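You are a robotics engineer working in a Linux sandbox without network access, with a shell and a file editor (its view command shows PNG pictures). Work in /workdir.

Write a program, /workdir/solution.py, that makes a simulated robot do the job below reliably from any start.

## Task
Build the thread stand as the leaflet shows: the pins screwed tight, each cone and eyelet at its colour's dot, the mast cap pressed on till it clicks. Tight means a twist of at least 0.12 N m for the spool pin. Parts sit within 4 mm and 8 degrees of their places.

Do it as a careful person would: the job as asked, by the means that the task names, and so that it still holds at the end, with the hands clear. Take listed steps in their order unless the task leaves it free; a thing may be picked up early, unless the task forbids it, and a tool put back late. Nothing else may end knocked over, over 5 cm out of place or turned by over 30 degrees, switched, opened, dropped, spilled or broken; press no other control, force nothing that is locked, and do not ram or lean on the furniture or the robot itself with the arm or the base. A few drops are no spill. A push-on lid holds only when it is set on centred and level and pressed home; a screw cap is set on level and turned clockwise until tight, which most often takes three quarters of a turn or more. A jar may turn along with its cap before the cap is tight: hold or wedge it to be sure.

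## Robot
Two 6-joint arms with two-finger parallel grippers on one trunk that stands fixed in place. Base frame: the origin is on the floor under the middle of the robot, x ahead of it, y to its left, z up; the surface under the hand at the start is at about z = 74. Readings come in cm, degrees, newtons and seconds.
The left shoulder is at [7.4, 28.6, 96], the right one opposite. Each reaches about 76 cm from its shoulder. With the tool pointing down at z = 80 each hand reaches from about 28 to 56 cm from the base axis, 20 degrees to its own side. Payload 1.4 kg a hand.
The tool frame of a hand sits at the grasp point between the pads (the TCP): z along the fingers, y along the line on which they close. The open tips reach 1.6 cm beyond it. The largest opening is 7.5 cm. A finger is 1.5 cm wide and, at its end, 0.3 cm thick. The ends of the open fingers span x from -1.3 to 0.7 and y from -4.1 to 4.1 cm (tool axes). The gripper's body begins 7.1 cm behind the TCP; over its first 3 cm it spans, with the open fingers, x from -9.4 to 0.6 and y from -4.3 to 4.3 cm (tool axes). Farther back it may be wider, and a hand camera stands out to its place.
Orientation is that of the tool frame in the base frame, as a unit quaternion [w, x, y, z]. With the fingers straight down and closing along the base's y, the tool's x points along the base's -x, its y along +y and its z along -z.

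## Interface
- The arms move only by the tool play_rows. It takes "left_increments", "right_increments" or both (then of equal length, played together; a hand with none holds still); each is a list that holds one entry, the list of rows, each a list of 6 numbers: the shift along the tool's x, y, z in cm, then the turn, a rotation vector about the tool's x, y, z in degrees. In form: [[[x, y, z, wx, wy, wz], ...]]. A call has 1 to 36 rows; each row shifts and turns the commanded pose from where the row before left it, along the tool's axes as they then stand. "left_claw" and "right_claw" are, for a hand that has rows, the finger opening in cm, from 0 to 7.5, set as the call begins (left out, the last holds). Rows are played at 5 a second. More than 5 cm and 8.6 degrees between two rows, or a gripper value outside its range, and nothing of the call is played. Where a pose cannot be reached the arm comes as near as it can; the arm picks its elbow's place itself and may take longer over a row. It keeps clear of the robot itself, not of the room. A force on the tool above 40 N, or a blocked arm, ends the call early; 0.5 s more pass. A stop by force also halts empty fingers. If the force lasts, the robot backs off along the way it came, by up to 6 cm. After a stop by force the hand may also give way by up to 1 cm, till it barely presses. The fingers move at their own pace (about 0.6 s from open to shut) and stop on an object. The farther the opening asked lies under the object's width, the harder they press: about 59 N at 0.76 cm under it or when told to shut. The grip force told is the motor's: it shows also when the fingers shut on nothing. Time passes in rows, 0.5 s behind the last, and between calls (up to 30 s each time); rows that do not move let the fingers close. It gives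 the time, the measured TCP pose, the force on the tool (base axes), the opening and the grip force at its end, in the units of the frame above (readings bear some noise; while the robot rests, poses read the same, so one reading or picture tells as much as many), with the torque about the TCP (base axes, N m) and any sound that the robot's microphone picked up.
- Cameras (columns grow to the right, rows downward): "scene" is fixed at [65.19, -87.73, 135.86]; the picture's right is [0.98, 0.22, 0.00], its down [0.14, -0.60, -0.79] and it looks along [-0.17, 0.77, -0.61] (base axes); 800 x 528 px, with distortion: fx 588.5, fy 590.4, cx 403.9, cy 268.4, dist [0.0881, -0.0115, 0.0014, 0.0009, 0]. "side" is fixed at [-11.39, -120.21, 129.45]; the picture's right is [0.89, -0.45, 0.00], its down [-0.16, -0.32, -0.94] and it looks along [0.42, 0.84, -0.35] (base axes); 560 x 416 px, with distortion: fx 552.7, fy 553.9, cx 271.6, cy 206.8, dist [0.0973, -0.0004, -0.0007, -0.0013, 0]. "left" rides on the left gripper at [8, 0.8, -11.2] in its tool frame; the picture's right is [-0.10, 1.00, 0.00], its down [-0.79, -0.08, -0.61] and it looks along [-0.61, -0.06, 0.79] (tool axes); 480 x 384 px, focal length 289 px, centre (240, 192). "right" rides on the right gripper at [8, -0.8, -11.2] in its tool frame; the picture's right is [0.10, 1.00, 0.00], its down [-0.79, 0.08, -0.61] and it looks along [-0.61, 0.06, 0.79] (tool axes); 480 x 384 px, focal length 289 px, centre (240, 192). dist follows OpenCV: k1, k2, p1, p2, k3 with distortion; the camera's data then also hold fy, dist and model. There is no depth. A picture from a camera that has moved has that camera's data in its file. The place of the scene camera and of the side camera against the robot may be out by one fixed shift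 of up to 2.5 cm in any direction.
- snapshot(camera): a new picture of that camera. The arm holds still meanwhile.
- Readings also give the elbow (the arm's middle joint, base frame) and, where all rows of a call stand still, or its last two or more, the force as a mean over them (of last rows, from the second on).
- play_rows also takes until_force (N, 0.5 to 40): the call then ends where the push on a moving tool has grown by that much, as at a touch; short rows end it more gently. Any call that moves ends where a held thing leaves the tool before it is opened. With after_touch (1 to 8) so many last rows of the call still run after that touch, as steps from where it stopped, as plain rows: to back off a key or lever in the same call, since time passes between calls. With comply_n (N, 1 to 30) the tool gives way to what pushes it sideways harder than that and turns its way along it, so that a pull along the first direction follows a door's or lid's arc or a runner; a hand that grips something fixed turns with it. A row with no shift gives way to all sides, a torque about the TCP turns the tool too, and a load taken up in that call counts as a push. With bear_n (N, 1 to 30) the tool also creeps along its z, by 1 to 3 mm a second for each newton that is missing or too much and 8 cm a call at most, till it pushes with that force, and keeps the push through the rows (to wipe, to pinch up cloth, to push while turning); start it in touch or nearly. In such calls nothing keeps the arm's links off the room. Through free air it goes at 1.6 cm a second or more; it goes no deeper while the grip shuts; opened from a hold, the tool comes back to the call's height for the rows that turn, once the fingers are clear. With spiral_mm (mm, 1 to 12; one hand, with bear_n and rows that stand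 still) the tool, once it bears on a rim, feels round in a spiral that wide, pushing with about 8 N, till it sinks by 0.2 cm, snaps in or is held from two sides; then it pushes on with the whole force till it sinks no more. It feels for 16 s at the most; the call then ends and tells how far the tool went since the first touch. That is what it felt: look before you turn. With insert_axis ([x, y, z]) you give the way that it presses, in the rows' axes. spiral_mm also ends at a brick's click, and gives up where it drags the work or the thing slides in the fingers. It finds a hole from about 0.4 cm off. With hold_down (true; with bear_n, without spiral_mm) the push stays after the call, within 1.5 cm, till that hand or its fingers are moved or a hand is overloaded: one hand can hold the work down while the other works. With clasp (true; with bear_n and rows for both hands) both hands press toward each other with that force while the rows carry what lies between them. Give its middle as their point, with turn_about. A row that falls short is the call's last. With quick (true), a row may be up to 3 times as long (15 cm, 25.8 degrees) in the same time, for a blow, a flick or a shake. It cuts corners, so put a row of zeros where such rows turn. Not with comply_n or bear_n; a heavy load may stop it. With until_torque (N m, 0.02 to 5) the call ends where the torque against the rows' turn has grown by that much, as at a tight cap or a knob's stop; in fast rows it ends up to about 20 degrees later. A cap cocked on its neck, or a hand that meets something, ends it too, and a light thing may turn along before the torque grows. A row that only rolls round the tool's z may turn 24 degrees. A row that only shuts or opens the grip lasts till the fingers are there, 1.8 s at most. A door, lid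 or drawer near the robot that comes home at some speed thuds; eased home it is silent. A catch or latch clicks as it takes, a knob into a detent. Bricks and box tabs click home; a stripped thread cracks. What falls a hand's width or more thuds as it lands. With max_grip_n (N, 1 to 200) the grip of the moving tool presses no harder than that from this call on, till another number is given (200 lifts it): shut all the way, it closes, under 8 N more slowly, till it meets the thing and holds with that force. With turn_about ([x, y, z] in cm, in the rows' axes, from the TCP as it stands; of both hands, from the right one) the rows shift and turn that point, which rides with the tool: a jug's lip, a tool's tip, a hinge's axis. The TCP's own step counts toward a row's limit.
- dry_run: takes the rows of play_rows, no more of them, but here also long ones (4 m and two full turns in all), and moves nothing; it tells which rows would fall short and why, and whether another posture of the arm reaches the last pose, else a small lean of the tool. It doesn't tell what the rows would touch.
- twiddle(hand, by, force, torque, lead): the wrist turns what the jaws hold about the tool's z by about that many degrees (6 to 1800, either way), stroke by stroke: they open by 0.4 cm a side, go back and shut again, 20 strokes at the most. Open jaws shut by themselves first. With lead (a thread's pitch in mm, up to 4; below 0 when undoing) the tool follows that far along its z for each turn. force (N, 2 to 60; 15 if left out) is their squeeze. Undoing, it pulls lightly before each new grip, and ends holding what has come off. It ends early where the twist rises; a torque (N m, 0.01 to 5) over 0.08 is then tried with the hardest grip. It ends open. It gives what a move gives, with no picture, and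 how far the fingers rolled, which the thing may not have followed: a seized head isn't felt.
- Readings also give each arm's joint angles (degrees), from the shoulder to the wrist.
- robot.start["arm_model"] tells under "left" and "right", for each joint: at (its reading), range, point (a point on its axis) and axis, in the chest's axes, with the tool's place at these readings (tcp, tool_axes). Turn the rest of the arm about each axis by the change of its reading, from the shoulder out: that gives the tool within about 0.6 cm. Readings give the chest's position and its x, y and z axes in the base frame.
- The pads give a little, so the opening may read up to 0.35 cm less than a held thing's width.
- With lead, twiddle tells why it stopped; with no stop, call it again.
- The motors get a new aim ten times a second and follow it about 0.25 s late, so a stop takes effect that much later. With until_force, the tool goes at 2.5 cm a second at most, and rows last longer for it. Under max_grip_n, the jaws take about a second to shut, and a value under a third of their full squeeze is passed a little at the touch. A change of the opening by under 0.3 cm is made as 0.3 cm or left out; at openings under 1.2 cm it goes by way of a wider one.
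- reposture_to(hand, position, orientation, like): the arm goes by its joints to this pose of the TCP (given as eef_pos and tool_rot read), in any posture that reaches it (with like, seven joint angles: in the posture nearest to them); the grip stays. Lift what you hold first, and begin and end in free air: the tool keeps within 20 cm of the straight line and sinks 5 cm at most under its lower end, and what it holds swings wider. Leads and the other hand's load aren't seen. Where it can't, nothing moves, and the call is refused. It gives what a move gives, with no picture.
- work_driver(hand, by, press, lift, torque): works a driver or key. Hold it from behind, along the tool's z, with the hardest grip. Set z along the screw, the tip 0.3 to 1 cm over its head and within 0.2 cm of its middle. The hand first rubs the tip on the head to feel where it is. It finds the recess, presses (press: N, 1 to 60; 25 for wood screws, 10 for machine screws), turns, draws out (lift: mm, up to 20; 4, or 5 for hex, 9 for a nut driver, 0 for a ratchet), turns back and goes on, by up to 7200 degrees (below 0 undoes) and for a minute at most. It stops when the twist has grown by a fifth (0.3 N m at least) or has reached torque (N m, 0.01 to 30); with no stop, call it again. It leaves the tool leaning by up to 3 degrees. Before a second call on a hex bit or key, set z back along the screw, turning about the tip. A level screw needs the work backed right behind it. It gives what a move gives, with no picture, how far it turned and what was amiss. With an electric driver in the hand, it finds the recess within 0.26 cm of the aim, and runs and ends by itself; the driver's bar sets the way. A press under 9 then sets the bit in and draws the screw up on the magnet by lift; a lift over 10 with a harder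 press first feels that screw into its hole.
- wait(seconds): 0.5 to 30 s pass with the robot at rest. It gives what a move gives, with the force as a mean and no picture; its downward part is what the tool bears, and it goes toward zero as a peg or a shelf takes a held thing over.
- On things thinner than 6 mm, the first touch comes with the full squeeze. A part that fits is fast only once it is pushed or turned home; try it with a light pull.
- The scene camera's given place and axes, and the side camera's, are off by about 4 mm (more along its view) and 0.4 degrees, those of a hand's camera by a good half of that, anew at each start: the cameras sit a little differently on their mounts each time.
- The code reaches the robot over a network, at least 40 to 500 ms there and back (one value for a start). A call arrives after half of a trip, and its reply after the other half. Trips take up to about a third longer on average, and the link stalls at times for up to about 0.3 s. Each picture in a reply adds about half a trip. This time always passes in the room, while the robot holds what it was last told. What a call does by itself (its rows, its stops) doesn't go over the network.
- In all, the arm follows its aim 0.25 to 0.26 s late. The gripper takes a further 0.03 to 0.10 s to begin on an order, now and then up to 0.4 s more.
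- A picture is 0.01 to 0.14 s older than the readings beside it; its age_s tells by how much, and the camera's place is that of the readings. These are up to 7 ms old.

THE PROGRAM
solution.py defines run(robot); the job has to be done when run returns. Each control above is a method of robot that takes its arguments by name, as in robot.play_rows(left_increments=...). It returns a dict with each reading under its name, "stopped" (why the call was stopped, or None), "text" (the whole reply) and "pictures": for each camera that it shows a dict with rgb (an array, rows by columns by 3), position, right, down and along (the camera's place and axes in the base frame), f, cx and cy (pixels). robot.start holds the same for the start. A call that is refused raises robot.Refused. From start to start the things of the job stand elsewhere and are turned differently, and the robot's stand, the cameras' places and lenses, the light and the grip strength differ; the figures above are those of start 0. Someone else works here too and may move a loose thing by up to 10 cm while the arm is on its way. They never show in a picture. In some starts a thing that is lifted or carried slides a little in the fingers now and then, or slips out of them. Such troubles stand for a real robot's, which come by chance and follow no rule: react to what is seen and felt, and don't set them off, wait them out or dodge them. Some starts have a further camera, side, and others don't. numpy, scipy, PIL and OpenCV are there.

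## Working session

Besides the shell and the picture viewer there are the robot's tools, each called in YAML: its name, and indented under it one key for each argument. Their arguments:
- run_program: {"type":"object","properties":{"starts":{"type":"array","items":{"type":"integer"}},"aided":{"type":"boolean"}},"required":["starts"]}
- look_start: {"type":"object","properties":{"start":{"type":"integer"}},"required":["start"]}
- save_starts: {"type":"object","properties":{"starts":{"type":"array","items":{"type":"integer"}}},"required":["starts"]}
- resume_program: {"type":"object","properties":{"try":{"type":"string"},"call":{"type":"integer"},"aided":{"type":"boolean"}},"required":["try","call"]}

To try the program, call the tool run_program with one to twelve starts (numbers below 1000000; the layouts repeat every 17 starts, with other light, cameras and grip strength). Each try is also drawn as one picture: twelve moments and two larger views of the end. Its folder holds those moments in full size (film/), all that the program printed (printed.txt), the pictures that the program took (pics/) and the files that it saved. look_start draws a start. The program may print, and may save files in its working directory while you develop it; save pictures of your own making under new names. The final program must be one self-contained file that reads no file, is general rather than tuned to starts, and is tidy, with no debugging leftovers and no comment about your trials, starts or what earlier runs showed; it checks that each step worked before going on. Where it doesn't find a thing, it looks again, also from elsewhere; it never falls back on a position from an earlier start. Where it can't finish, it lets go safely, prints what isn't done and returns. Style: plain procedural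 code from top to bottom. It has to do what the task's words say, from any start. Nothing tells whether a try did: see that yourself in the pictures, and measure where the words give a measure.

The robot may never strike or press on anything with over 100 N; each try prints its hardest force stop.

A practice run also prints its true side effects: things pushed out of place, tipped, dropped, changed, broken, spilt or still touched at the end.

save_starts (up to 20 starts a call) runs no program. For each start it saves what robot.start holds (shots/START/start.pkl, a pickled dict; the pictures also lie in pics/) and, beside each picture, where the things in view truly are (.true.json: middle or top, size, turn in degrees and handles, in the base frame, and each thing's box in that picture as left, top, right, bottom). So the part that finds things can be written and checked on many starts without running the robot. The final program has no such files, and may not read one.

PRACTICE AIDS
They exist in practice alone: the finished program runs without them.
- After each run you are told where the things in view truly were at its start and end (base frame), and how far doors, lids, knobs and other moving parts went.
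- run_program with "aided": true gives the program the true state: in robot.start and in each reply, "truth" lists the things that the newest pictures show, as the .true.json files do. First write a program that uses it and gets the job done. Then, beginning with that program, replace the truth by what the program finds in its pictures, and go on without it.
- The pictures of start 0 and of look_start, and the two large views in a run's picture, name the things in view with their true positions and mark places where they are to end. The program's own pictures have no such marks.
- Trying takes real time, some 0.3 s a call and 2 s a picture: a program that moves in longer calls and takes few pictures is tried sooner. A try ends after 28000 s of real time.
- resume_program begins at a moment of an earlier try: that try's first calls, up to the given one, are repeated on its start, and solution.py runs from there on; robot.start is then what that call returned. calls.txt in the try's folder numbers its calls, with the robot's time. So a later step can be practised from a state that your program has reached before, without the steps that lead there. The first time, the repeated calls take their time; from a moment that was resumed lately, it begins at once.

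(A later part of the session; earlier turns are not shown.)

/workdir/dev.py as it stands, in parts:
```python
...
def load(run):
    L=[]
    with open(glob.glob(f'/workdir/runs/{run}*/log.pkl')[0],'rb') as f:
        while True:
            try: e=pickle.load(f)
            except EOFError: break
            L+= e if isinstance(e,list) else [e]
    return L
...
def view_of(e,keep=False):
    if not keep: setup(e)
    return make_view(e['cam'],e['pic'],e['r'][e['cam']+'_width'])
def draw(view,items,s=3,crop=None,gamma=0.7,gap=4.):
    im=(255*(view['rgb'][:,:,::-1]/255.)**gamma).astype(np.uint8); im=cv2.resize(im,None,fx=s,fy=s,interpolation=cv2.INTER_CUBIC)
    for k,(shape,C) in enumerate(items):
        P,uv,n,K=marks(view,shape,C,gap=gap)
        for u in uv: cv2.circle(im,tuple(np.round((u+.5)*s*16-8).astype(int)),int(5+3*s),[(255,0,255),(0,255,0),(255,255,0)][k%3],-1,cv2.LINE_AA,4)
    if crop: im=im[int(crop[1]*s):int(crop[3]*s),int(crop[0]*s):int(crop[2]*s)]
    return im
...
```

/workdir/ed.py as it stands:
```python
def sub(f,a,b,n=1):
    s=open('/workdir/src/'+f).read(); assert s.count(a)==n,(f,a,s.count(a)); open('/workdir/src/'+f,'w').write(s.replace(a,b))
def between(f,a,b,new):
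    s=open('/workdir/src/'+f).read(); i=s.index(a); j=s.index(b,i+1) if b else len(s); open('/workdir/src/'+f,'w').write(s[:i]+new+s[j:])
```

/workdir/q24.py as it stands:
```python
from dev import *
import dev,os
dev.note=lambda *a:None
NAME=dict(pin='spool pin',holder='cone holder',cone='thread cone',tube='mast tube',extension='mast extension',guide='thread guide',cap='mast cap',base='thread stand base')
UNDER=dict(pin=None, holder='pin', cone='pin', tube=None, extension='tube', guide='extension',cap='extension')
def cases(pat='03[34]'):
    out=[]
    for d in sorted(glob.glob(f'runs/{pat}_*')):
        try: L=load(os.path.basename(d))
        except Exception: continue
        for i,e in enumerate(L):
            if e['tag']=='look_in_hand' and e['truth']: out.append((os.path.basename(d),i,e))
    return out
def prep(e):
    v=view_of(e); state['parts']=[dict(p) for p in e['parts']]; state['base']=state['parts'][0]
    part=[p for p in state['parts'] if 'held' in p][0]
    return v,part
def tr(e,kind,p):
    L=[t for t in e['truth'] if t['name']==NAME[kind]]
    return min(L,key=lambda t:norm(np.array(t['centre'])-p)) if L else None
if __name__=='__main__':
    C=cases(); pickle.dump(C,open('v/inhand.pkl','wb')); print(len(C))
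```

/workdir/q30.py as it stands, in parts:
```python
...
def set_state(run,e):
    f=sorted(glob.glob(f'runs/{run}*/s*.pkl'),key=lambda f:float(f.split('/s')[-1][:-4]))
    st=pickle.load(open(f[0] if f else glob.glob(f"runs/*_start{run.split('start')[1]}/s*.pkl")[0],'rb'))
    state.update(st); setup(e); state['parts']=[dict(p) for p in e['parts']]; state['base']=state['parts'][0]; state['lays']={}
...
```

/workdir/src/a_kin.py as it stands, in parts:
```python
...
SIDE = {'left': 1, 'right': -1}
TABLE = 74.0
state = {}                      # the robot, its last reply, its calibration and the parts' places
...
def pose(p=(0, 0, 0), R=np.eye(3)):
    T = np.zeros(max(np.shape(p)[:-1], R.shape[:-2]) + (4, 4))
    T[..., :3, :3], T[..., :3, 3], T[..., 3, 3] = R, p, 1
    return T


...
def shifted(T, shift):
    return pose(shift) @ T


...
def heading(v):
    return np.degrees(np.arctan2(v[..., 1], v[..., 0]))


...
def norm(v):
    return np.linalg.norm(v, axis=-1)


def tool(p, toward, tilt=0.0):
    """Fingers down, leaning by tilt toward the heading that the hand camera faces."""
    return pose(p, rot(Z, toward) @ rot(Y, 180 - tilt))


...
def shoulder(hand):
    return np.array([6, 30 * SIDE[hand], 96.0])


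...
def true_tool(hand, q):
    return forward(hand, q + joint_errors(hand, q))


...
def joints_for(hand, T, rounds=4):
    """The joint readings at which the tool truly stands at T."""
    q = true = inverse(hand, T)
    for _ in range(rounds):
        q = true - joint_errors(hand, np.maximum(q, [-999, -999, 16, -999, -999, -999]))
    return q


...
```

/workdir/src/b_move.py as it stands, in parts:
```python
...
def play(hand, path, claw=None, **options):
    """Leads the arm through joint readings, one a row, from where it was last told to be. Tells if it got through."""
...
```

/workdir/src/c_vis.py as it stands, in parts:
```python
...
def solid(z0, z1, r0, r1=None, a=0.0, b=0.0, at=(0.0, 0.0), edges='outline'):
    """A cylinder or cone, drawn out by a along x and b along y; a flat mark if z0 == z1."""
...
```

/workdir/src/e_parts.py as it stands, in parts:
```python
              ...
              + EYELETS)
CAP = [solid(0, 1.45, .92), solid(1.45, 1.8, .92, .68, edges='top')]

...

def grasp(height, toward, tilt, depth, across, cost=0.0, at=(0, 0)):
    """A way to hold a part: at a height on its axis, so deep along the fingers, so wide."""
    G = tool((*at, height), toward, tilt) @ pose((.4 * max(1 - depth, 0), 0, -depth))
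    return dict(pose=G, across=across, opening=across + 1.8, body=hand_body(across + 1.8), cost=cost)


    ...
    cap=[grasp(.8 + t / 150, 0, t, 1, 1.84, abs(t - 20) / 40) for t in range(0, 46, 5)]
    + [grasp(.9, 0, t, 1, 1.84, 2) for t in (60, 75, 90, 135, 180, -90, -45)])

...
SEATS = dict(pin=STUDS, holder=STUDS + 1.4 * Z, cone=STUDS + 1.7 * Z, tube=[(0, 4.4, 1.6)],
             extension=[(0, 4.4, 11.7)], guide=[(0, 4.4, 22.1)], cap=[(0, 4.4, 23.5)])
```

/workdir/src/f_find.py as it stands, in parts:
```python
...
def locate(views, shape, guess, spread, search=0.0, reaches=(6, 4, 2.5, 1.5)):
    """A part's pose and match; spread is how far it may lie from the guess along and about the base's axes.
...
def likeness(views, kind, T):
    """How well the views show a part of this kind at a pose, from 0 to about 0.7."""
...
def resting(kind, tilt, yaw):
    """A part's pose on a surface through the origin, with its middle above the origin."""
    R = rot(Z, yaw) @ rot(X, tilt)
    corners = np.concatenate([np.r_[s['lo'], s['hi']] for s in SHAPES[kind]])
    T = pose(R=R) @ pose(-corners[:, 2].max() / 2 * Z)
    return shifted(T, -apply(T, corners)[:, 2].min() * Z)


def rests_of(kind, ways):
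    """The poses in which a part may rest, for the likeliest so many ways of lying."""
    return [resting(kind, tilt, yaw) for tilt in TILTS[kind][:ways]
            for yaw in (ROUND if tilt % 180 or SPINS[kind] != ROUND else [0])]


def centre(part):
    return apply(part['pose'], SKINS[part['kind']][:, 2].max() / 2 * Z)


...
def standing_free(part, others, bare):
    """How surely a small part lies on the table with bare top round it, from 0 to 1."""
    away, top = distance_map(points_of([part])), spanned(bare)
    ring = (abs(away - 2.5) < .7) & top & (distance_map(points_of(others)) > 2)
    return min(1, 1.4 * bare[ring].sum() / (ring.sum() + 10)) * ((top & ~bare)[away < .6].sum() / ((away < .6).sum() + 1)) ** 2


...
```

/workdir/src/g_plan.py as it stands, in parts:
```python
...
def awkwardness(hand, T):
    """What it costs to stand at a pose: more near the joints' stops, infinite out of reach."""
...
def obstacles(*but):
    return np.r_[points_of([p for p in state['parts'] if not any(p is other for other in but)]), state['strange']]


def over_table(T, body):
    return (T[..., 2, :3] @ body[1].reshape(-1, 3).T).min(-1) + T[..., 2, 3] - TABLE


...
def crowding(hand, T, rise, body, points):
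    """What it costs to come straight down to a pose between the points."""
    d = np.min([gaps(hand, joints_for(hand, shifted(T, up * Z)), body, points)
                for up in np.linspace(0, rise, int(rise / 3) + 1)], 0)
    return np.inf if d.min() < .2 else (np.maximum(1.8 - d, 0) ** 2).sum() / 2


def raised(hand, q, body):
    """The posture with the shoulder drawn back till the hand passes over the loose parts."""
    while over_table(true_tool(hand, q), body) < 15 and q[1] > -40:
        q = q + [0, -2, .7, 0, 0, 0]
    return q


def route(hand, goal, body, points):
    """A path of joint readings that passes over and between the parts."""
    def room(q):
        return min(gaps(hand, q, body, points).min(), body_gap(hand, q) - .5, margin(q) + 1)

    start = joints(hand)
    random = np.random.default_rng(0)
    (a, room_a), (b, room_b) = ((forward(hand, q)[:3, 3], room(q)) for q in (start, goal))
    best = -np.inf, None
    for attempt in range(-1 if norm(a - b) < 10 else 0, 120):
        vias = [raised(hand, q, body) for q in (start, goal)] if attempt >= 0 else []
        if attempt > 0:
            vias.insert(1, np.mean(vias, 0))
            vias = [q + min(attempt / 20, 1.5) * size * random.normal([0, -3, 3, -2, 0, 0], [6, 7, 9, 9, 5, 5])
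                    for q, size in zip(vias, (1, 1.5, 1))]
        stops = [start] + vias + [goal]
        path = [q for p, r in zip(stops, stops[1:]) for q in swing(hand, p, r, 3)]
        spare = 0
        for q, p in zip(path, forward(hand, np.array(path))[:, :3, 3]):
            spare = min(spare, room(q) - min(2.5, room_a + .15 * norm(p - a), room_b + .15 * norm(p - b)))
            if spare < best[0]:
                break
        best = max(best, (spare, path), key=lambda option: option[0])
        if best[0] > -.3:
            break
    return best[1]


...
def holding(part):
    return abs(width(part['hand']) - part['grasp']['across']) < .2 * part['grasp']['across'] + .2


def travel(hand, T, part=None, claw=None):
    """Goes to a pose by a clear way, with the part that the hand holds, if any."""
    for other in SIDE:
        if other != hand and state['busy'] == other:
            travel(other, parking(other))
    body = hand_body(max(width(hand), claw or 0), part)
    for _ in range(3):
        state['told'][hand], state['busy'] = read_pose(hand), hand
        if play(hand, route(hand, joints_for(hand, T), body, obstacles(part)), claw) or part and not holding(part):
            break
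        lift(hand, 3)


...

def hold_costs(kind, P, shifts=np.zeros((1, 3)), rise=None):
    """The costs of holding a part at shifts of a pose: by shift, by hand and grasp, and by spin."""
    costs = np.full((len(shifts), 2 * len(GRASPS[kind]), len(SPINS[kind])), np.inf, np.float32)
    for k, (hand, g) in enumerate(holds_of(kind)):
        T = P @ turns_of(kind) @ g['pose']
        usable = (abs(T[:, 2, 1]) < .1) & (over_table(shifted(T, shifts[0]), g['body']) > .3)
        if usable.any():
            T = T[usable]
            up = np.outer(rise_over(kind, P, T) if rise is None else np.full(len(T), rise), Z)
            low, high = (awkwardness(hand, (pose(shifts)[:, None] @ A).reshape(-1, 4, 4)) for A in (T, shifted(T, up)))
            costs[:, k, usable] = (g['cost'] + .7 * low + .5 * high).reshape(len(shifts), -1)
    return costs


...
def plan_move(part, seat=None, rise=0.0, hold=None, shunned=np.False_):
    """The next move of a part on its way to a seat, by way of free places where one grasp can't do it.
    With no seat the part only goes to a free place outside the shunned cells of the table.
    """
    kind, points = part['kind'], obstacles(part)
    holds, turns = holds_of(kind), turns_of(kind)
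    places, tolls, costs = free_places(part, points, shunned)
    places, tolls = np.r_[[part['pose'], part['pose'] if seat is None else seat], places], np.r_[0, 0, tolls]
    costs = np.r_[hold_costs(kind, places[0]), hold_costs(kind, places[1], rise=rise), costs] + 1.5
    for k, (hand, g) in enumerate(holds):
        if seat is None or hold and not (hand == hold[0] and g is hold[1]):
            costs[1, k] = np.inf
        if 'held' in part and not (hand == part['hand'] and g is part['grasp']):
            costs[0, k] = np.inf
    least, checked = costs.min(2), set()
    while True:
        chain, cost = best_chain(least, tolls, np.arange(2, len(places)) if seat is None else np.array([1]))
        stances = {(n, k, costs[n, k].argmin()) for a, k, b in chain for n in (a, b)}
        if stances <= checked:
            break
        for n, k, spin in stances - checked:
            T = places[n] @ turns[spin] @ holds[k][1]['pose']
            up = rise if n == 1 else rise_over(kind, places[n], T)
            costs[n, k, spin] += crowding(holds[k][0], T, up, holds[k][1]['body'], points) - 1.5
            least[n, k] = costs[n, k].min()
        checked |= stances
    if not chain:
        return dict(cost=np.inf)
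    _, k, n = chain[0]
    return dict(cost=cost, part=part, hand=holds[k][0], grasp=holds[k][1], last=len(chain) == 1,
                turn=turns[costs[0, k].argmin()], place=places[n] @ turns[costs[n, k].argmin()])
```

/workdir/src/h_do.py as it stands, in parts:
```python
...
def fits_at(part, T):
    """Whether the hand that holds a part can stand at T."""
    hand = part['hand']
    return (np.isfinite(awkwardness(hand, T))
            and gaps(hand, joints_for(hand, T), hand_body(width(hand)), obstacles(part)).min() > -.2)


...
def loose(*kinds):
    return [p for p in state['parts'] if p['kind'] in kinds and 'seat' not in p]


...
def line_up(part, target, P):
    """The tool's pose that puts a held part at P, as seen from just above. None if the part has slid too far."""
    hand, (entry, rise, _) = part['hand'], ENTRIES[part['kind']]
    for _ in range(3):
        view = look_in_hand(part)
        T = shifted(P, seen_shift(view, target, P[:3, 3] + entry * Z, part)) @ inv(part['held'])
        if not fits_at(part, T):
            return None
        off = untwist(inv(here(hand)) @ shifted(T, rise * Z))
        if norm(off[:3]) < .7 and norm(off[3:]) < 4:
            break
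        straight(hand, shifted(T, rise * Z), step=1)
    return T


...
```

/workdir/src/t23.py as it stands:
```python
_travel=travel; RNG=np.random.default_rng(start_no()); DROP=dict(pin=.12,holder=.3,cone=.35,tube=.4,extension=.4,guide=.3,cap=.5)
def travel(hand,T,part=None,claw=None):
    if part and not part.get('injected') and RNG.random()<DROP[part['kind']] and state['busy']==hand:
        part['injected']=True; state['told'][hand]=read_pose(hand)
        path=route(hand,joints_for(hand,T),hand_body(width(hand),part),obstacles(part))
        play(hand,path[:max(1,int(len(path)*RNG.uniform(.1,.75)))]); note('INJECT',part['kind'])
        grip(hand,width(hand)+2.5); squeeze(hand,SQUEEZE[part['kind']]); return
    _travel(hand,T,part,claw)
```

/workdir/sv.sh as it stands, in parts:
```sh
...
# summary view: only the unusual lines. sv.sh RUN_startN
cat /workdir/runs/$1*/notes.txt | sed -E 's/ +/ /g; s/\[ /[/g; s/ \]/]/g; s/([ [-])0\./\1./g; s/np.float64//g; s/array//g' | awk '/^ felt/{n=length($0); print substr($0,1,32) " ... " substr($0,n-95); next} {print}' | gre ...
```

```bash
cd /workdir; cat > p13.py <<'E'
import pickle,numpy as np
O=pickle.load(open('v/pinc0.pkl','rb'))+pickle.load(open('v/pinc1.pkl','rb'))
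def ev(f,show=False):
    M=[]
    for run in sorted({o['run'] for o in O}):
        C=sorted([o for o in O if o['run']==run],key=lambda o:-f(o)); K=[]
        for o in C:
            if all(np.linalg.norm(o['c']-k['c'])>4.5 for k in K): K.append(o)
        T=[k for k in K if k['d']<1.2]; Fa=[k for k in K if k['d']>=1.2]
        M.append((f(T[-1]) if len(T)==4 else 0,f(Fa[0])))
        if show: print(run,len(T),'true',[round(float(x),2) for x in (f(T[-1]),T[-1]['score'],T[-1]['ring'],T[-1]['cover'])],'false',Fa[0]['c'].round(),[round(float(x),2) for x in (f(Fa[0]),Fa[0]['score'],Fa[0]['ring'],Fa[0]['cover'])])
    M=np.array(M); return np.sort(M[:,0]/M[:,1])[:5].round(2),M[:,0].min().round(2),M[:,1].max().round(2)
print(ev(lambda o:o['score']*min(1,1.4*o['ring'])*o['cover']**2,True))
for a in (1,2,3):
  for b in (0,1,2):
    for k in (1.2,1.4): print(a,b,k,ev(lambda o:o['score']*min(1,k*o['ring'])**a*o['cover']**b))
E
python3 p13.py
```

```text
033_start35 4 true [0.45, 0.5, 0.72, 0.95] false [75.  1. 75.] [0.26, 0.41, 0.5, 0.97]
033_start37 4 true [0.54, 0.6, 0.8, 0.95] false [ 18. -32.  75.] [0.24, 0.41, 0.45, 0.96]
034_start36 4 true [0.37, 0.53, 0.92, 0.84] false [22. 21. 75.] [0.28, 0.43, 0.75, 0.81]
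034_start38 4 true [0.47, 0.5, 0.88, 0.97] false [75. 19. 75.] [0.23, 0.49, 0.34, 0.98]
034_start39 4 true [0.45, 0.48, 0.84, 0.97] false [81. 13. 75.] [0.18, 0.35, 0.39, 0.97]
034_start40 4 true [0.55, 0.61, 0.93, 0.95] false [51. 19. 75.] [0.15, 0.26, 0.73, 0.77]
034_start41 4 true [0.45, 0.51, 0.95, 0.94] false [ 70. -31.  75.] [0.33, 0.51, 0.47, 0.98]
034_start42 4 true [0.59, 0.65, 0.94, 0.95] false [ 75. -33.  75.] [0.17, 0.36, 0.35, 0.98]
036_start43 4 true [0.48, 0.53, 0.93, 0.95] false [76.  5. 75.] [0.22, 0.45, 0.37, 0.97]
036_start44 4 true [0.51, 0.61, 0.8, 0.92] false [21. 19. 75.] [0.29, 0.35, 0.71, 0.92]
036_start45 4 true [0.59, 0.68, 0.94, 0.93] false [61. -8. 75.] [0.2, 0.22, 0.85, 0.95]
036_start46 4 true [0.44, 0.66, 0.54, 0.93] false [ 80. -31.  75.] [0.2, 0.37, 0.4, 0.98]
036_start47 4 true [0.66, 0.73, 0.95, 0.95] false [76.  5. 75.] [0.33, 0.46, 0.55, 0.97]
036_start48 4 true [0.57, 0.71, 0.84, 0.9] false [71.  6. 75.] [0.3, 0.37, 0.6, 0.98]
036_start49 4 true [0.4, 0.42, 0.86, 0.97] false [ 22. -17.  75.] [0.23, 0.34, 0.55, 0.93]
036_start50 4 true [0.32, 0.61, 0.85, 0.72] false [ 68. -26.  75.] [0.32, 0.59, 0.48, 0.9]
(array([0.99, 1.31, 1.37, 1.7 , 1.75]), np.float64(0.32), np.float64(0.33))
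1 0 1.2 (array([1.24, 1.26, 1.33, 1.36, 1.5 ]), np.float64(0.42), np.float64(0.42))
1 0 1.4 (array([1.24, 1.24, 1.29, 1.33, 1.35]), np.float64(0.42), np.float64(0.43))
1 1 1.2 (array([1.3 , 1.41, 1.68, 1.71, 1.87]), np.float64(0.4), np.float64(0.34))
1 1 1.4 (array([1.2 , 1.28, 1.44, 1.61, 1.71]), np.float64(0.41), np.float64(0.37))
1 2 1.2 (array([1.1 , 1.45, 1.6 , 1.7 , 1.98]), np.float64(0.32), np.float64(0.29))
1 2 1.4 (array([0.99, 1.31, 1.37, 1.7 , 1.75]), np.float64(0.32), np.float64(0.33))
2 0 1.2 (array([1.01, 1.14, 1.26, 1.33, 1.43]), np.float64(0.28), np.float64(0.42))
2 0 1.4 (array([1.24, 1.29, 1.31, 1.33, 1.35]), np.float64(0.38), np.float64(0.43))
2 1 1.2 (array([1.4 , 1.57, 1.61, 1.68, 2.07]), np.float64(0.26), np.float64(0.31))
2 1 1.4 (array([1.2 , 1.28, 1.75, 1.79, 1.81]), np.float64(0.36), np.float64(0.37))
2 2 1.2 (array([1.19, 1.61, 2.  , 2.01, 2.23]), np.float64(0.25), np.float64(0.27))
2 2 1.4 (array([1.02, 1.31, 1.75, 1.79, 2.01]), np.float64(0.32), np.float64(0.31))
3 0 1.2 (array([0.66, 0.98, 1.26, 1.33, 1.5 ]), np.float64(0.18), np.float64(0.42))
3 0 1.4 (array([1.04, 1.24, 1.29, 1.33, 1.35]), np.float64(0.29), np.float64(0.43))
3 1 1.2 (array([1.05, 1.42, 1.52, 1.74, 2.13]), np.float64(0.17), np.float64(0.29))
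3 1 1.4 (array([1.2 , 1.28, 1.61, 1.75, 1.79]), np.float64(0.27), np.float64(0.37))
3 2 1.2 (array([1.29, 1.31, 1.75, 1.91, 2.52]), np.float64(0.16), np.float64(0.25))
3 2 1.4 (array([1.02, 1.31, 1.81, 2.01, 2.02]), np.float64(0.26), np.float64(0.31))
```

```bash
cd /workdir; python3 - <<'E'
from ed import *
sub('f_find.py',"""    return min(1, 1.4 * bare[ring].sum() / (ring.sum() + 10)) * ((top & ~bare)[away < .6].sum() / ((away < .6).sum() + 1)) ** 2
""","""    covered = (top & ~bare)[away < .6].sum() / ((away < .6).sum() + 1)
    far = min(norm(centre(part)[:2] - shoulder(hand)[:2]) for hand in SIDE) > 60
    return min(1, 1.25 * bare[ring].sum() / (ring.sum() + 10)) * covered * (.7 if far else 1)
""")
E
for s in 45 46 47 49; do echo == $s; grep -v '^   \[' runs/036_start$s/notes.txt | sed -E 's/ +/ /g; s/np.float64//g' | cut -c1-190 | awk '/^DONE/{n=0} {a[n++]=$0} END{for(i=0;i<n&&i<22;i++)print a[i]}'; done
```

```text
== 45
DONE guide t=1721.8 real=2343 (array([-0.5 , 0.01, 0. ]), -87.0, 0)
move 3.99 True [ 38. -20. 75.] [ 58. -11. 98.] 40
take cap right 1 [-0.24 -0.09 0. -0. 0. ] 0.98 0.78
 down [0.03 0.06 0.11] F=[0 0 2] M=[-0.01, 0.05, 0.03] w=3.63 g=0
INJECT cap
 !! 1741.30 {'heard': 'thud'}
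DROPPED cap [ 45.37 -16.47 99.71] F=[1 0 1] M=[0.02, 0.0, 0.01] w=0.0 g=38
spot cap [([33.4, -14.6, 74.9], -0.0, 0.63), ([33.5, -14.7, 74.9], 0.0, 0.61), ([33.4, -14.6, 74.7], 1.0, 0.59)]
stand [([0.05, -0.01, 0.04, -0.34, 0.01, 0.22], 0.79), ([-0.0, -0.04, -0.08, -0.38, 0.2, 0.4], 0.77)]
move 6.82 True [ 33. -15. 75.] [ 58. -11. 98.] 75
take cap right 1 [-0.03 -0. -0.03 -1.36 -0. ] 0.81 0.68
 down [-0.07 0.05 -0.09] F=[1 0 2] M=[-0.03, 0.04, 0.04] w=3.61 g=0
 held [ 0.62 0.01 0.09 -0.08 -28.35 0.09] 0.89
 target [-0.18 -0.1 0.04] 0.64 [-0.19 -0.12 0.03] 0.94
 held [ 0.01 0.01 -0.01 -0.09 -0.16 0.06] 0.86
 target [-0.04 -0.01 0.03] 0.67 [-0.04 -0.01 0.04] 0.88
 press [0.18 0.02 0.46] F=[-6 -2 0] M
 press [0.25 0.12 0.54] F=[-2 -1 3] M
 press [0.36 0.15 0.51] F=[4 1 6] M=[0
 press [0.26 0.19 0.53] F=[-2 -1 5] M
 press [0.22 0.17 0.5 ] F=[-5 -2 6] M
 press [0.41 0.06 0.52] F=[-7 -1 4] M
== 46
DONE extension t=2720.4 real=2896 (array([-0.12, -0.07, 0. ]), 28.0, 0)
move 8.36 False [29. 0. 75.] [44. 9. 74.] 20
take guide left 1 [-0.17 1.37 -0. -0. 5.1 ] 0.25 0.11
spot guide [([33.8, -4.3, 74.7], 1.0, 0.52)]
move 8.39 False [34. -4. 75.] [44. 4. 74.] 20
take guide left 1 [ 0.11 -0.09 -0.03 -0. -0.38] 0.94 0.60
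 down [0.09 0.03 0.16] F=[-2 1 1] M=[0.04, 0.04, -0.03] w=3.6 g=0
INJECT guide
DROPPED guide [33.36 -3.53 91.64] F=[1 0 1] M=[-0.01, -0.02, 0.01] w=0.0 g=41
spot guide [([32.6, -3.7, 74.7], 1.0, 0.33)]
move 8.42 False [33. -4. 75.] [44. 4. 74.] 20
take guide left 1 [ 0.96 0.25 -0. 0. -0.45] 0.48 0.31
 down [ 0.13 0.09 -0.02] F=[0 0 2] M=[0.01, 0.02, 0.01] w=3.6 g=0
 held [ 0. 0.01 0.01 -0. 0.05 0.13] 0.14
 set [0.1 0.01 0.07] F=[-1 0 6] M=[0.01, -0.11, 0.01] w=1.36 g=46
move 2.41 True [44. 4. 75.] [ 55. -13. 96.] 40
take guide right 1 [-1.12 -0.42 0.01 0. 0.47] 0.31 0.23
spot guide [([56.5, -8.0, 74.7], 1.0, 0.0)]
spot guide [([56.4, -6.5, 74.7], 1.0, 0.0)]
spot guide [([57.3, -10.1, 74.7], 1.0, 0.03)]
== 47
DONE pin t=528.2 real=907 (array([-0.05, -0. , 0.12]), 167.0, 0)
stroke right 10.00 140 25 -90
move 18.07 False [35. 3. 75.] [40. 4. 74.] 66
take pin left 1 [-0.37 -0.03 -0.14 1.83 -0.22] 0.46 0.78
 down [0.13 0.13 0.14] F=[-4 0 7] M=[-0.07, 0.13, -0.06] w=2.38 g=0
 held [-0. 0.01 0.03 -0.09 0.25 0.03] 0.78
 set [ 0.16 -0.09 0.02] F=[-1 -1 3] M=[0.06, 0.03, 0.01] w=0.49 g=34
move 4.53 True [40. 4. 78.] [52. -8. 76.] 10
take pin right 1 [ 0.12 -0.15 -0. -0. 0. ] 0.62 0.45
 down [-0.01 0. 0.21] F=[-1 -2 1] M=[-0.03, -0.01, 0.02] w=3.99 g=0
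INJECT pin
 !! 591.00 {'heard': 'thud'}
DROPPED pin [50.98 -5.5 90.07] F=[-2 -1 -1] M=[-0.03, 0.01, -0.01] w=0.0 g=0
spot pin [([49.0, 4.8, 77.9], 1.0, 0.1), ([48.5, 2.6, 77.9], 1.0, 0.05), ([52.5, 4.3, 77.9], 1.0, 0.05)]
spot pin [([21.6, -29.0, 77.9], 1.0, 0.08), ([25.1, 17.3, 74.8], -0.1, 0.03), ([21.9, 16.0, 74.8], -0.1, 0.03)]
spot pin [([25.6, 18.9, 74.8], -0.1, 0.07), ([22.3, 15.9, 74.8], -0.1, 0.03), ([22.4, 15.8, 74.8], -0.1, 0.0)]
== 49
DONE cone t=1624.2 real=2190 (array([-0.02, 0.02, 0. ]), 70.0, 0)
move 6.72 True [ 33. -34. 81.] [52. -0. 76.] 25
take tube right 2 [-0.07 -0.16 -0. 0. -0. ] 0.84 0.57
 down [-0.02 -0. -0.06] F=[-1 -1 1] M=[0.02, 0.06, 0.01] w=4.24 g=0
INJECT tube
 !! 1650.50 {'heard': 'thud'}
DROPPED tube [ 50.26 -12.75 94.31] F=[0 0 2] M=[0.01, 0.03, 0.0] w=0.0 g=41
spot tube [([58.8, -15.1, 74.7], -0.0, 0.25), ([48.0, 3.7, 81.0], 1.0, 0.23), ([59.0, -15.1, 74.7], 0.0, 0.21)]
stand [([0.04, -0.0, 0.04, -0.11, -0.2, -0.36], 0.76), ([-0.05, 0.07, -0.03, -0.07, 0.15, 0.11], 0.8)]
spot tube [([58.6, -15.0, 74.7], 0.0, 0.38), ([58.7, -14.9, 74.7], 0.0, 0.34), ([41.9, -17.2, 81.0], 1.0, 0.33)]
```

```bash
cd /workdir; grep -v '^   \[' runs/036_start45/notes.txt | sed -E 's/ +/ /g; s/np.float64//g' | cut -c1-150 | awk '/^DONE/{n=0} {a[n++]=$0} END{for(i=22;i<n;i++)print a[i]}' | grep -v press | head -30; cat > p14.py <<'E'
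from q30 import *
ims=[]
for run,name,t0 in (('036_start45','cap',1745),('036_start46','guide',2790),('036_start47','pin',591),('036_start49','tube',1651)):
    L=load(run); I=[i for i,e in enumerate(L) if e['r']['time']>t0]
    last=None
    for i in I:
        T=[t for t in L[i]['truth'] if name in t['name']]
        s=[(t['centre'],t['yaw'],t['tilt']) for t in T if name!='pin' or t['centre'][0]>54]
        if s and s!=last: print(run,i,L[i]['tag'],L[i]['r']['time'],s); last=s
    W=[i for i in I if L[i]['tag']=='watch']
    if name=='guide': W=[i for i in I if L[i]['tag'] in('reach_down','look_in_hand')][-3:]
    if name=='cap': W=[i for i in I][:1]+[i for i in I if L[i]['tag']=='look_in_hand'][:1]+W[-1:]
    print(W[:3]); ims.append(np.hstack([draw(view_of(L[i]),[],s=1)[:300] for i in W[:3]]))
cv2.imwrite('v/a.png',np.vstack(ims))
E
python3 p14.py | cut -c1-160 | head -30
```

```text
 held [-0.04 -0.01 -0. -0.03 0.05 0.07] 0.91
 target [-0.03 0.12 0.04] 0.68 [-0.02 0.11 0.05] 0.89
 held [-0.04 -0. 0.01 -0.02 0.39 0.03] 0.85
 target [0.1 0.04 0.09] 0.67 [0.09 0.02 0.1 ] 0.91
 held [-0.01 -0. 0.01 -0.03 0.38 0.03] 0.82
 target [-0.22 0.06 0.07] 0.64 [-0.21 0.05 0.08] 0.90
 held [-0.01 -0. 0.01 -0.02 0.24 0.03] 0.77
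 target [0.03 0.01 0.06] 0.68 [ 0.03 -0. 0.07] 0.98
 BLOCKED -0.10 [0.84 0.28 0.93] 1.16 F=[3 1 4] M=[-
 held [-0. -0. 0. -0.03 0.2 0.05] 0.82
 target [-0.08 0.04 0.04] 0.66 [-0.08 0.03 0.05] 0.92
 BLOCKED -0.10 [0.59 0.32 0.67] 0.89 F=[4 2 4] M=[0
 held [-0. -0. 0. -0.04 0.19 0.06] 0.82
 target [-0.21 0.09 0.08] 0.63 [-0.21 0.09 0.08] 0.91
 BLOCKED -0.10 [0.62 0.22 0.92] 1.14 F=[5 1 4] M=[0
 held [-0. -0. -0. -0.02 0.08 0.05] 0.81
 target [-0.02 0.21 0.08] 0.69 [-0.02 0.19 0.1 ] 0.98
 held [-0.01 -0. 0. -0.03 0.11 0.05] 0.75
 target [-0.45 0.06 0.03] 0.64 [-0.42 0.05 0.04] 0.84
 held [ 0. 0. -0. -0.03 -0.04 0.04] 0.71
 target [-0.08 -0.04 0.09] 0.67 [-0.08 -0.05 0.1 ] 0.96
 held [-0.01 -0. 0. -0.03 -0.03 0.04] 0.68
 target [-0.34 0.02 0.08] 0.61 [-0.31 -0.01 0.09] 0.92
 held [ 0.01 -0. -0.02 0.03 -0.34 -0.03] 0.93
 target [-0.17 0.21 0.03] 0.64 [-0.16 0.2 0.05] 0.94
 held [-0.02 0.01 0.01 -0.02 0.34 -0.04] 0.78
 target [-0.3 0.08 0.03] 0.67 [-0.3 0.07 0.05] 0.94
 held [-0.04 -0. 0.02 -0.01 0.41 0.03] 0.62
 target [-0.09 -0.04 0.1 ] 0.70 [-0.09 -0.04 0.11] 0.96
 BLOCKED -0.10 [0.78 0.32 0.83] 1.03 F=[-2 0 2] M
[115, 120, 157]
036_start46 139 watch 2793.1 [([32.0, -3.6, 75.3], 81.0, 90)]
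036_start46 141 look_in_hand 2819.5 [([44.7, 4.7, 78.9], -150.0, 90)]
036_start46 142 reach_down 2839.9 [([44.5, 4.8, 75.3], -149.0, 90)]
[140, 141, 142]
036_start47 43 watch 608.3 [([56.8, -2.7, 76.3], 113.0, 99), ([55.8, 27.5, 74.7], -77.0, 97)]
[43, 44, 45]
036_start49 105 watch 1658.3 [([58.4, -15.6, 75.5], -100.0, 98)]
[105, 106, 107]
```

View /workdir/v/a.png

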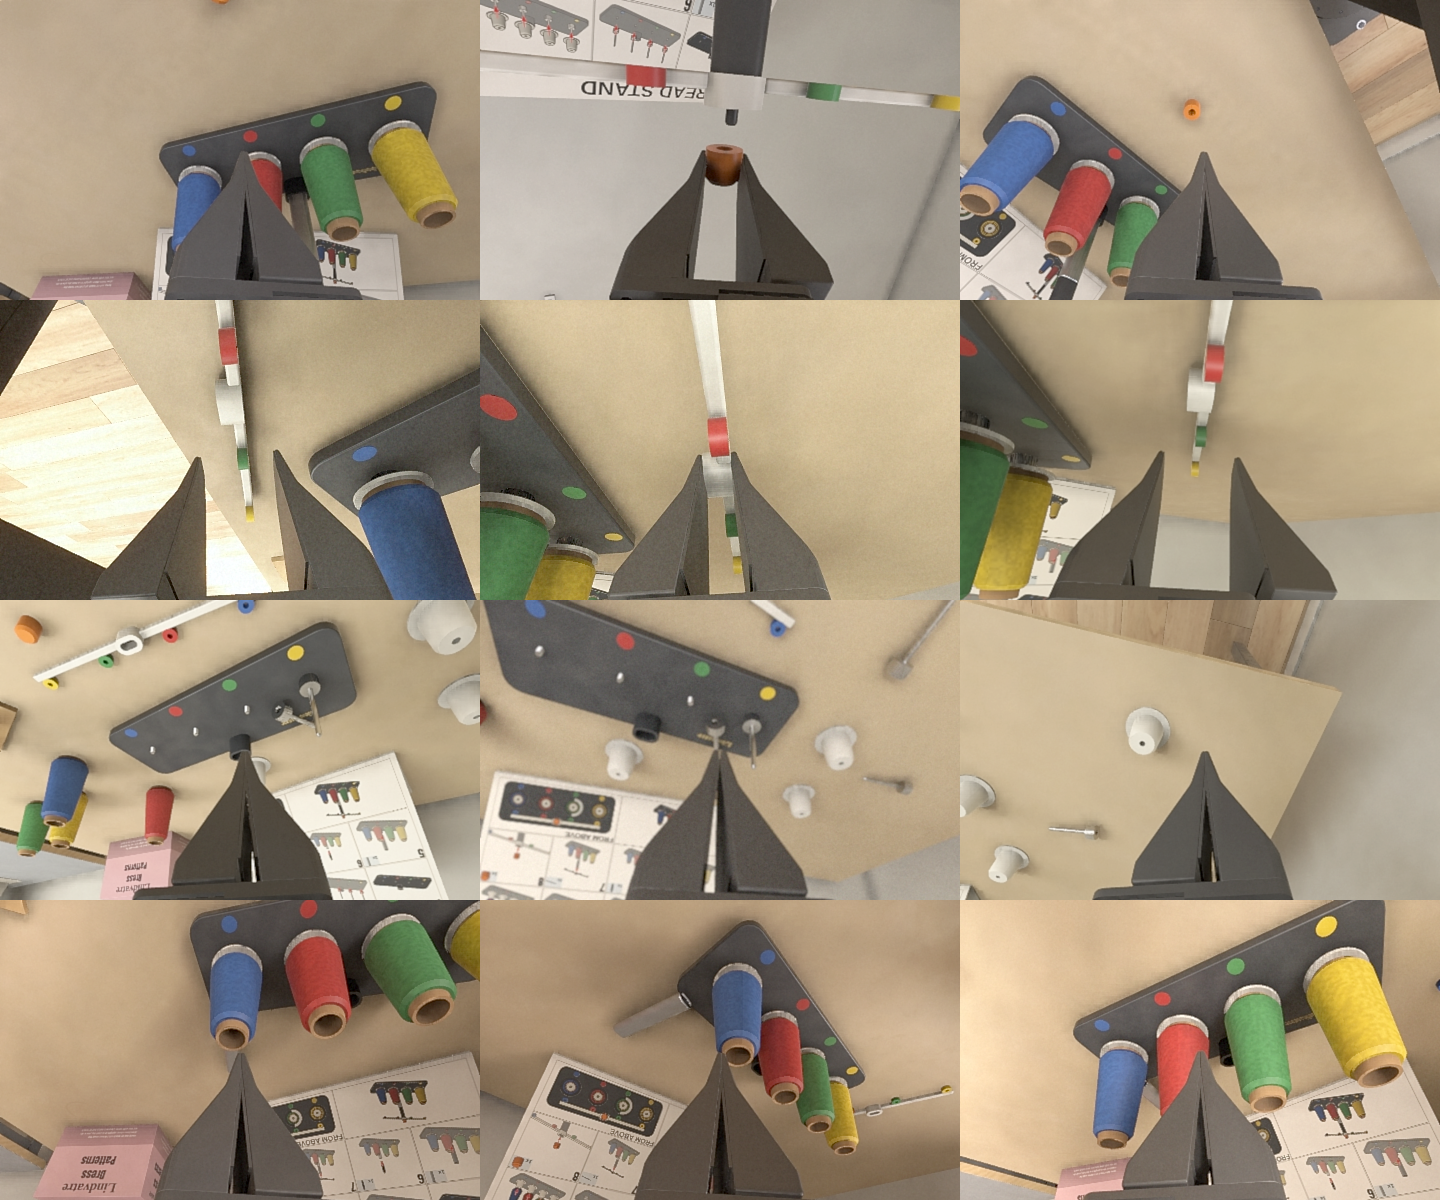

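```bash
cd /workdir; for d in runs/03[2346]_*; do awk -v d=${d#runs/} '/^move/{m=$0; n++} /INJECT/{inj=1} /held thing left/{h=substr($0,1,48)} /^DROPPED/{ if(!inj){print d, substr($0,9,36), "|", substr(m,12,44), "|", h}; inj=0; h=""} END{print d, "moves", n}' $d/notes.txt; done | sed -E "s/ +/ /g; s/\{'stopped': 'stopped in//" | cut -c1-170 | head -50; grep -h -i -E "slip|slid|moved by|someone" runs/03[346]_*/*.txt | grep -v '^ ' | head -5
```

```text
032_start17 moves 8
033_start35 moves 23
033_start37 pin [34.73 15.51 75.4 ] F=[ 2 -2 9] | False [37. 20. 75.] [48. 9. 74.] 66 | 
033_start37 moves 31
034_start36 holder [40.82 28.59 90.88] F=[-3 4 | True [30. 39. 76.] [ 55. -20. 77.] 60 | !! 1573.30  row 10 (lef
034_start36 moves 23
034_start38 moves 20
034_start39 pin [39.77 0.09 78.13] F=[0 1 0] M= | rue [40. 0. 78.] [52. -1. 76.] 20 | !! 452.80  row 4 (right
034_start39 pin [35.52 20.77 75.04] F=[-2 1 5] | False [38. 24. 75.] [45. 26. 75.] 97 | 
034_start39 pin [33.14 24.23 75.21] F=[1 2 9] M= | False [37. 26. 75.] [45. 26. 75.] 97 | 
034_start39 pin [45.93 27.08 79.49] F=[-1 1 0] | False [49. 27. 75.] [45. 26. 75.] 117 | !! 1084.50  row 4 (left
034_start39 pin [54.96 11.5 75.32] F=[0 2 8] M= | False [52. 11. 75.] [40. 0. 74.] 52 | 
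034_start39 moves 14
034_start40 moves 12
034_start41 pin [48.44 26.8 78.39] F=[-2 -1 0] | rue [48. 27. 78.] [48. 4. 76.] 10 | !! 534.00  row 3 (left 
034_start41 pin [24.12 12.16 88.15] F=[0 0 0] M= | False [28. 14. 75.] [32. 34. 75.] 97 | !! 809.00  row 4 (left 
034_start41 cone [ 41.56 -44.56 78.49] F=[-3 3 | rue [ 42. -45. 79.] [47. -4. 77.] 45 | !! 1673.10  row 4 (righ
034_start41 moves 23
034_start42 pin [44.22 6.09 90.91] F=[ 0 -1 -1] | False [48. 4. 75.] [37. 15. 75.] 117 | !! 969.00  row 6 (left 
034_start42 moves 9
036_start43 moves 26
036_start44 moves 30
036_start45 pin [34.35 -1.2 78.43] F=[ 0 -1 0] | rue [34. -1. 78.] [ 53. -15. 76.] 10 | !! 716.40  row 3 (right
036_start45 pin [31.17 30.73 79.32] F=[ 2 -1 0] | False [31. 27. 75.] [35. 0. 74.] 66 | !! 973.40  row 3 (left 
036_start45 moves 28
036_start46 moves 30
036_start47 moves 4
036_start48 moves 30
036_start49 moves 20
036_start50 moves 10
```

```bash
cd /workdir; grep -v '^   \[' runs/036_start45/notes.txt | sed -E 's/ +/ /g; s/np.float64//g' | cut -c1-150 | grep -v -E 'press|BLOCK|target|held' | tail -8; python3 - <<'E'
from ed import *
sub('g_plan.py','''def route(hand, goal, body, points):
    """A path of joint readings that passes over and between the parts."""
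''','''def hoisted(hand, q, body, height):
    """The posture with the hand straight above where it is, so high over the table, if the arm reaches there."""
    T = true_tool(hand, q)
    T = shifted(T, max(height - over_table(T, body), 0) * Z)
    return joints_for(hand, T) if np.isfinite(awkwardness(hand, T)) else q


def route(hand, goal, body, points, laden):
    """A path of joint readings that passes over and between the parts; a load is kept low where it can be."""
''')
sub('g_plan.py','''    for attempt in range(-1 if norm(a - b) < 10 else 0, 120):
        vias = [raised(hand, q, body) for q in (start, goal)] if attempt >= 0 else []
''','''    plain = [[]] if norm(a - b) < 10 else []
    plain += [[hoisted(hand, q, body, height) for q in (start, goal)] for height in (4.5, 7.5, 11, 14.5) if laden]
    for attempt in range(-len(plain), 120):
        vias = [raised(hand, q, body) for q in (start, goal)] if attempt >= 0 else plain[attempt]
''')
sub('g_plan.py',"""        if play(hand, route(hand, joints_for(hand, T), body, obstacles(part)), claw) or part and not holding(part):
""","""        path = route(hand, joints_for(hand, T), body, obstacles(part), part is not None)
        if play(hand, path, claw) or part and not holding(part):
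""")
sub('t23.py','obstacles(part))','obstacles(part),True)')
# cap: pressed only from above
sub('e_parts.py',"def grasp(height, toward, tilt, depth, across, cost=0.0, at=(0, 0)):","def grasp(height, toward, tilt, depth, across, cost=0.0, at=(0, 0)):")
sub('g_plan.py',"""        if seat is None or hold and not (hand == hold[0] and g is hold[1]):
            costs[1, k] = np.inf
        if 'held' in part and not (hand == part['hand'] and g is part['grasp']):
            costs[0, k] = np.inf
    least, checked = costs.min(2), set()
""","""        if seat is None or hold and not (hand == hold[0] and g is hold[1]) or too_flat(kind, g['pose']):
            costs[1, k] = np.inf
        if 'held' in part:
            costs[0, k] = 0 if hand == part['hand'] and g is part['grasp'] else np.inf
    least, checked = costs.min(2), {(0, k, 0) for k in range(len(holds)) if 'held' in part}
""")
sub('g_plan.py',"""            costs[n, k, spin] += crowding(holds[k][0], T, up, holds[k][1]['body'], points) - 1.5
""","""            plate = .6 * (points[:, 2:] < TABLE + 1.7) * (n == 0)          # the very tips may touch the base's plate
            costs[n, k, spin] += crowding(holds[k][0], T, up, holds[k][1]['body'], points - plate * Z) - 1.5
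""")
sub('g_plan.py','''def hold_costs(kind''','''def too_flat(kind, T):
    """Whether a hand leans too far to press a part home."""
    return kind == 'cap' and not -.1 < T[2, 0] < .82


def hold_costs(kind''')
sub('h_do.py',"        if not fits_at(part, T):\n","        if not fits_at(part, T) or too_flat(part['kind'], T):\n")
sub('e_parts.py',"CAP = [solid(0, 1.45, .92), solid(1.45, 1.8, .92, .68, edges='top')]","CAP = [solid(0, 1.45, .92), solid(1.45, 1.8, .92, .68, edges='top'), solid(-.02, 0, .3)]")
E
python3 - <<'E'
import sys; sys.path.insert(0,'/workdir')
from dev import *
for t in (-45,0,20,45,60,75,90,135,180): print(t,tool((0,0,0),0,t)[2,:3].round(2))
E
```

```text
 down [-0.07 0.05 -0.09] F=[1 0 2] M=[-0.03, 0.04, 0.04] w=3.61 g=0
aside cap 11.21 [ 33.37 -14.67 74.92] [ 29.86 -14.14 74.92]
 set [ 0.04 -0.01 -0.27] F=[-2 0 1] M=[-0.08, 0.03, 0.01] w=1.76 g=51
stand [([0.04, -0.0, -0.01, -0.02, -0.16, -0.19], 0.76), ([0.01, 0.0, 0.09, -0.04, 0.08, 0.11], 0.78)]
move 6.81 True [ 30. -14. 75.] [ 58. -11. 98.] 90
take cap right 1 [-0. -0.63 0.28 -0. -0. ] 0.07 0.02
spot cap [([37.3, -13.4, 75.1], -1.0, 0.71), ([37.4, -13.3, 74.7], 1.0, 0.7), ([37.5, -13.4, 74.9], -0.0, 0.62)]
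spot cap [([37.3, -13.6, 75.1], -1.0, 0.76), ([37.4, -13.6, 74.7], 1.0, 0.75), ([37.4, -13.5, 74.9], -0.0, 0.65)]
-45 [ 0.71  0.   -0.71]
0 [-0.  0. -1.]
20 [-0.34  0.   -0.94]
45 [-0.71  0.   -0.71]
60 [-0.87  0.   -0.5 ]
75 [-0.97  0.   -0.26]
90 [-1.  0.  0.]
135 [-0.71  0.    0.71]
180 [0. 0. 1.]
```

```bash
cd /workdir; python3 - <<'E'
from ed import *
between('g_plan.py','def too_flat','def hold_costs','')
sub('g_plan.py'," or too_flat(kind, g['pose']):"," or kind == 'cap' and g['cost'] >= 2:")
sub('h_do.py',"too_flat(part['kind'], T):","part['kind'] == 'cap' and T[2, 2] > -.55:")
sub('e_parts.py',"    + [grasp(.9, 0, t, 1, 1.84, 2) for t in (60, 75, 90, 135, 180, -90, -45)])","    + [grasp(h, 0, t, 1.2, 1.84, 2) for h, t in ((1.1, 50), (1.2, -40), (.7, 140), (.7, -130), (.9, 90), (.9, -90))])")
E
cat > p15.py <<'E'
from q30 import *
run='036_start45'; L=load(run); dev.note=print
G=[i for i,e in enumerate(L) if e['r']['time']>1745 and e['tag'] in('watch','reach_down')]; print([(i,L[i]['tag'][0]) for i in G])
for idx in ([115,116],[119],[154,155],[156,157]):
    e=L[idx[0]]; set_state(run,e); V=[view_of(L[i],True) for i in idx]
    c=np.array([33.4,-14.6,74.]) if idx[0]<130 else np.array([37.4,-13.5,74])
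    O=[]
    for rest in rests_of('cap',3):
        P,m=locate(V,CAP,shifted(rest,c),[.3,.3,.05,0,0,8*(abs(rest[2,2])<.5)],.5); O.append((round(float(m),2),round(float(likeness(V,'cap',P)),2),int(round(P[2,2])),int(heading(P[:3,2]))))
    print(idx,sorted(O)[::-1][:5],[o for o in O if o[2]])
part=loose('cap')[0]; seat=state['base']['pose']@pose(SEATS['cap'][0])
for tilt,yaw in ((180,0),(90,0),(90,90),(90,180),(90,270)):
    part['pose']=shifted(resting('cap',tilt,yaw),c); m=plan_move(part,seat,2); print(tilt,yaw,m['cost'],m.get('last'),m.get('place',np.eye(4))[2,2])
E
python3 p15.py | cut -c1-300
```

```text
[(115, 'w'), (116, 'w'), (117, 'w'), (118, 'w'), (119, 'r'), (151, 'w'), (152, 'w'), (153, 'r'), (154, 'w'), (155, 'w'), (156, 'w'), (157, 'w')]
[115, 116] [(0.83, 0.58, 0, -31), (0.77, 0.58, 0, -26), (0.66, 0.55, 0, -23), (0.63, 0.49, 0, -17), (0.6, 0.5, 0, -116)] [(0.42, 0.56, 1, -27), (0.36, 0.47, -1, 176)]
[119] [(0.77, 0.61, 0, -27), (0.77, 0.61, 0, -28), (0.73, 0.61, 0, -28), (0.73, 0.52, 0, 61), (0.72, 0.52, 0, 59)] [(0.51, 0.66, 1, 3), (0.49, 0.55, -1, -57)]
[154, 155] [(1.0, 0.71, 1, 87), (0.89, 0.65, -1, 20), (0.8, 0.65, 0, -146), (0.77, 0.65, 0, -149), (0.7, 0.65, 0, -160)] [(1.0, 0.71, 1, 87), (0.89, 0.65, -1, 20)]
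[156, 157] [(0.96, 0.69, -1, 131), (0.95, 0.74, 1, -52), (0.62, 0.64, 0, -128), (0.6, 0.63, 0, 164), (0.59, 0.65, 0, -135)] [(0.95, 0.74, 1, -52), (0.96, 0.69, -1, 131)]
180 0 27.37728779930244 False 1.1102230246251565e-16
90 0 15.184041221130547 False 1.0
90 90 25.864485119252286 False 1.1102230246251565e-16
90 180 14.886712121963502 False 1.0
90 270 15.550891833305359 False 1.0
```

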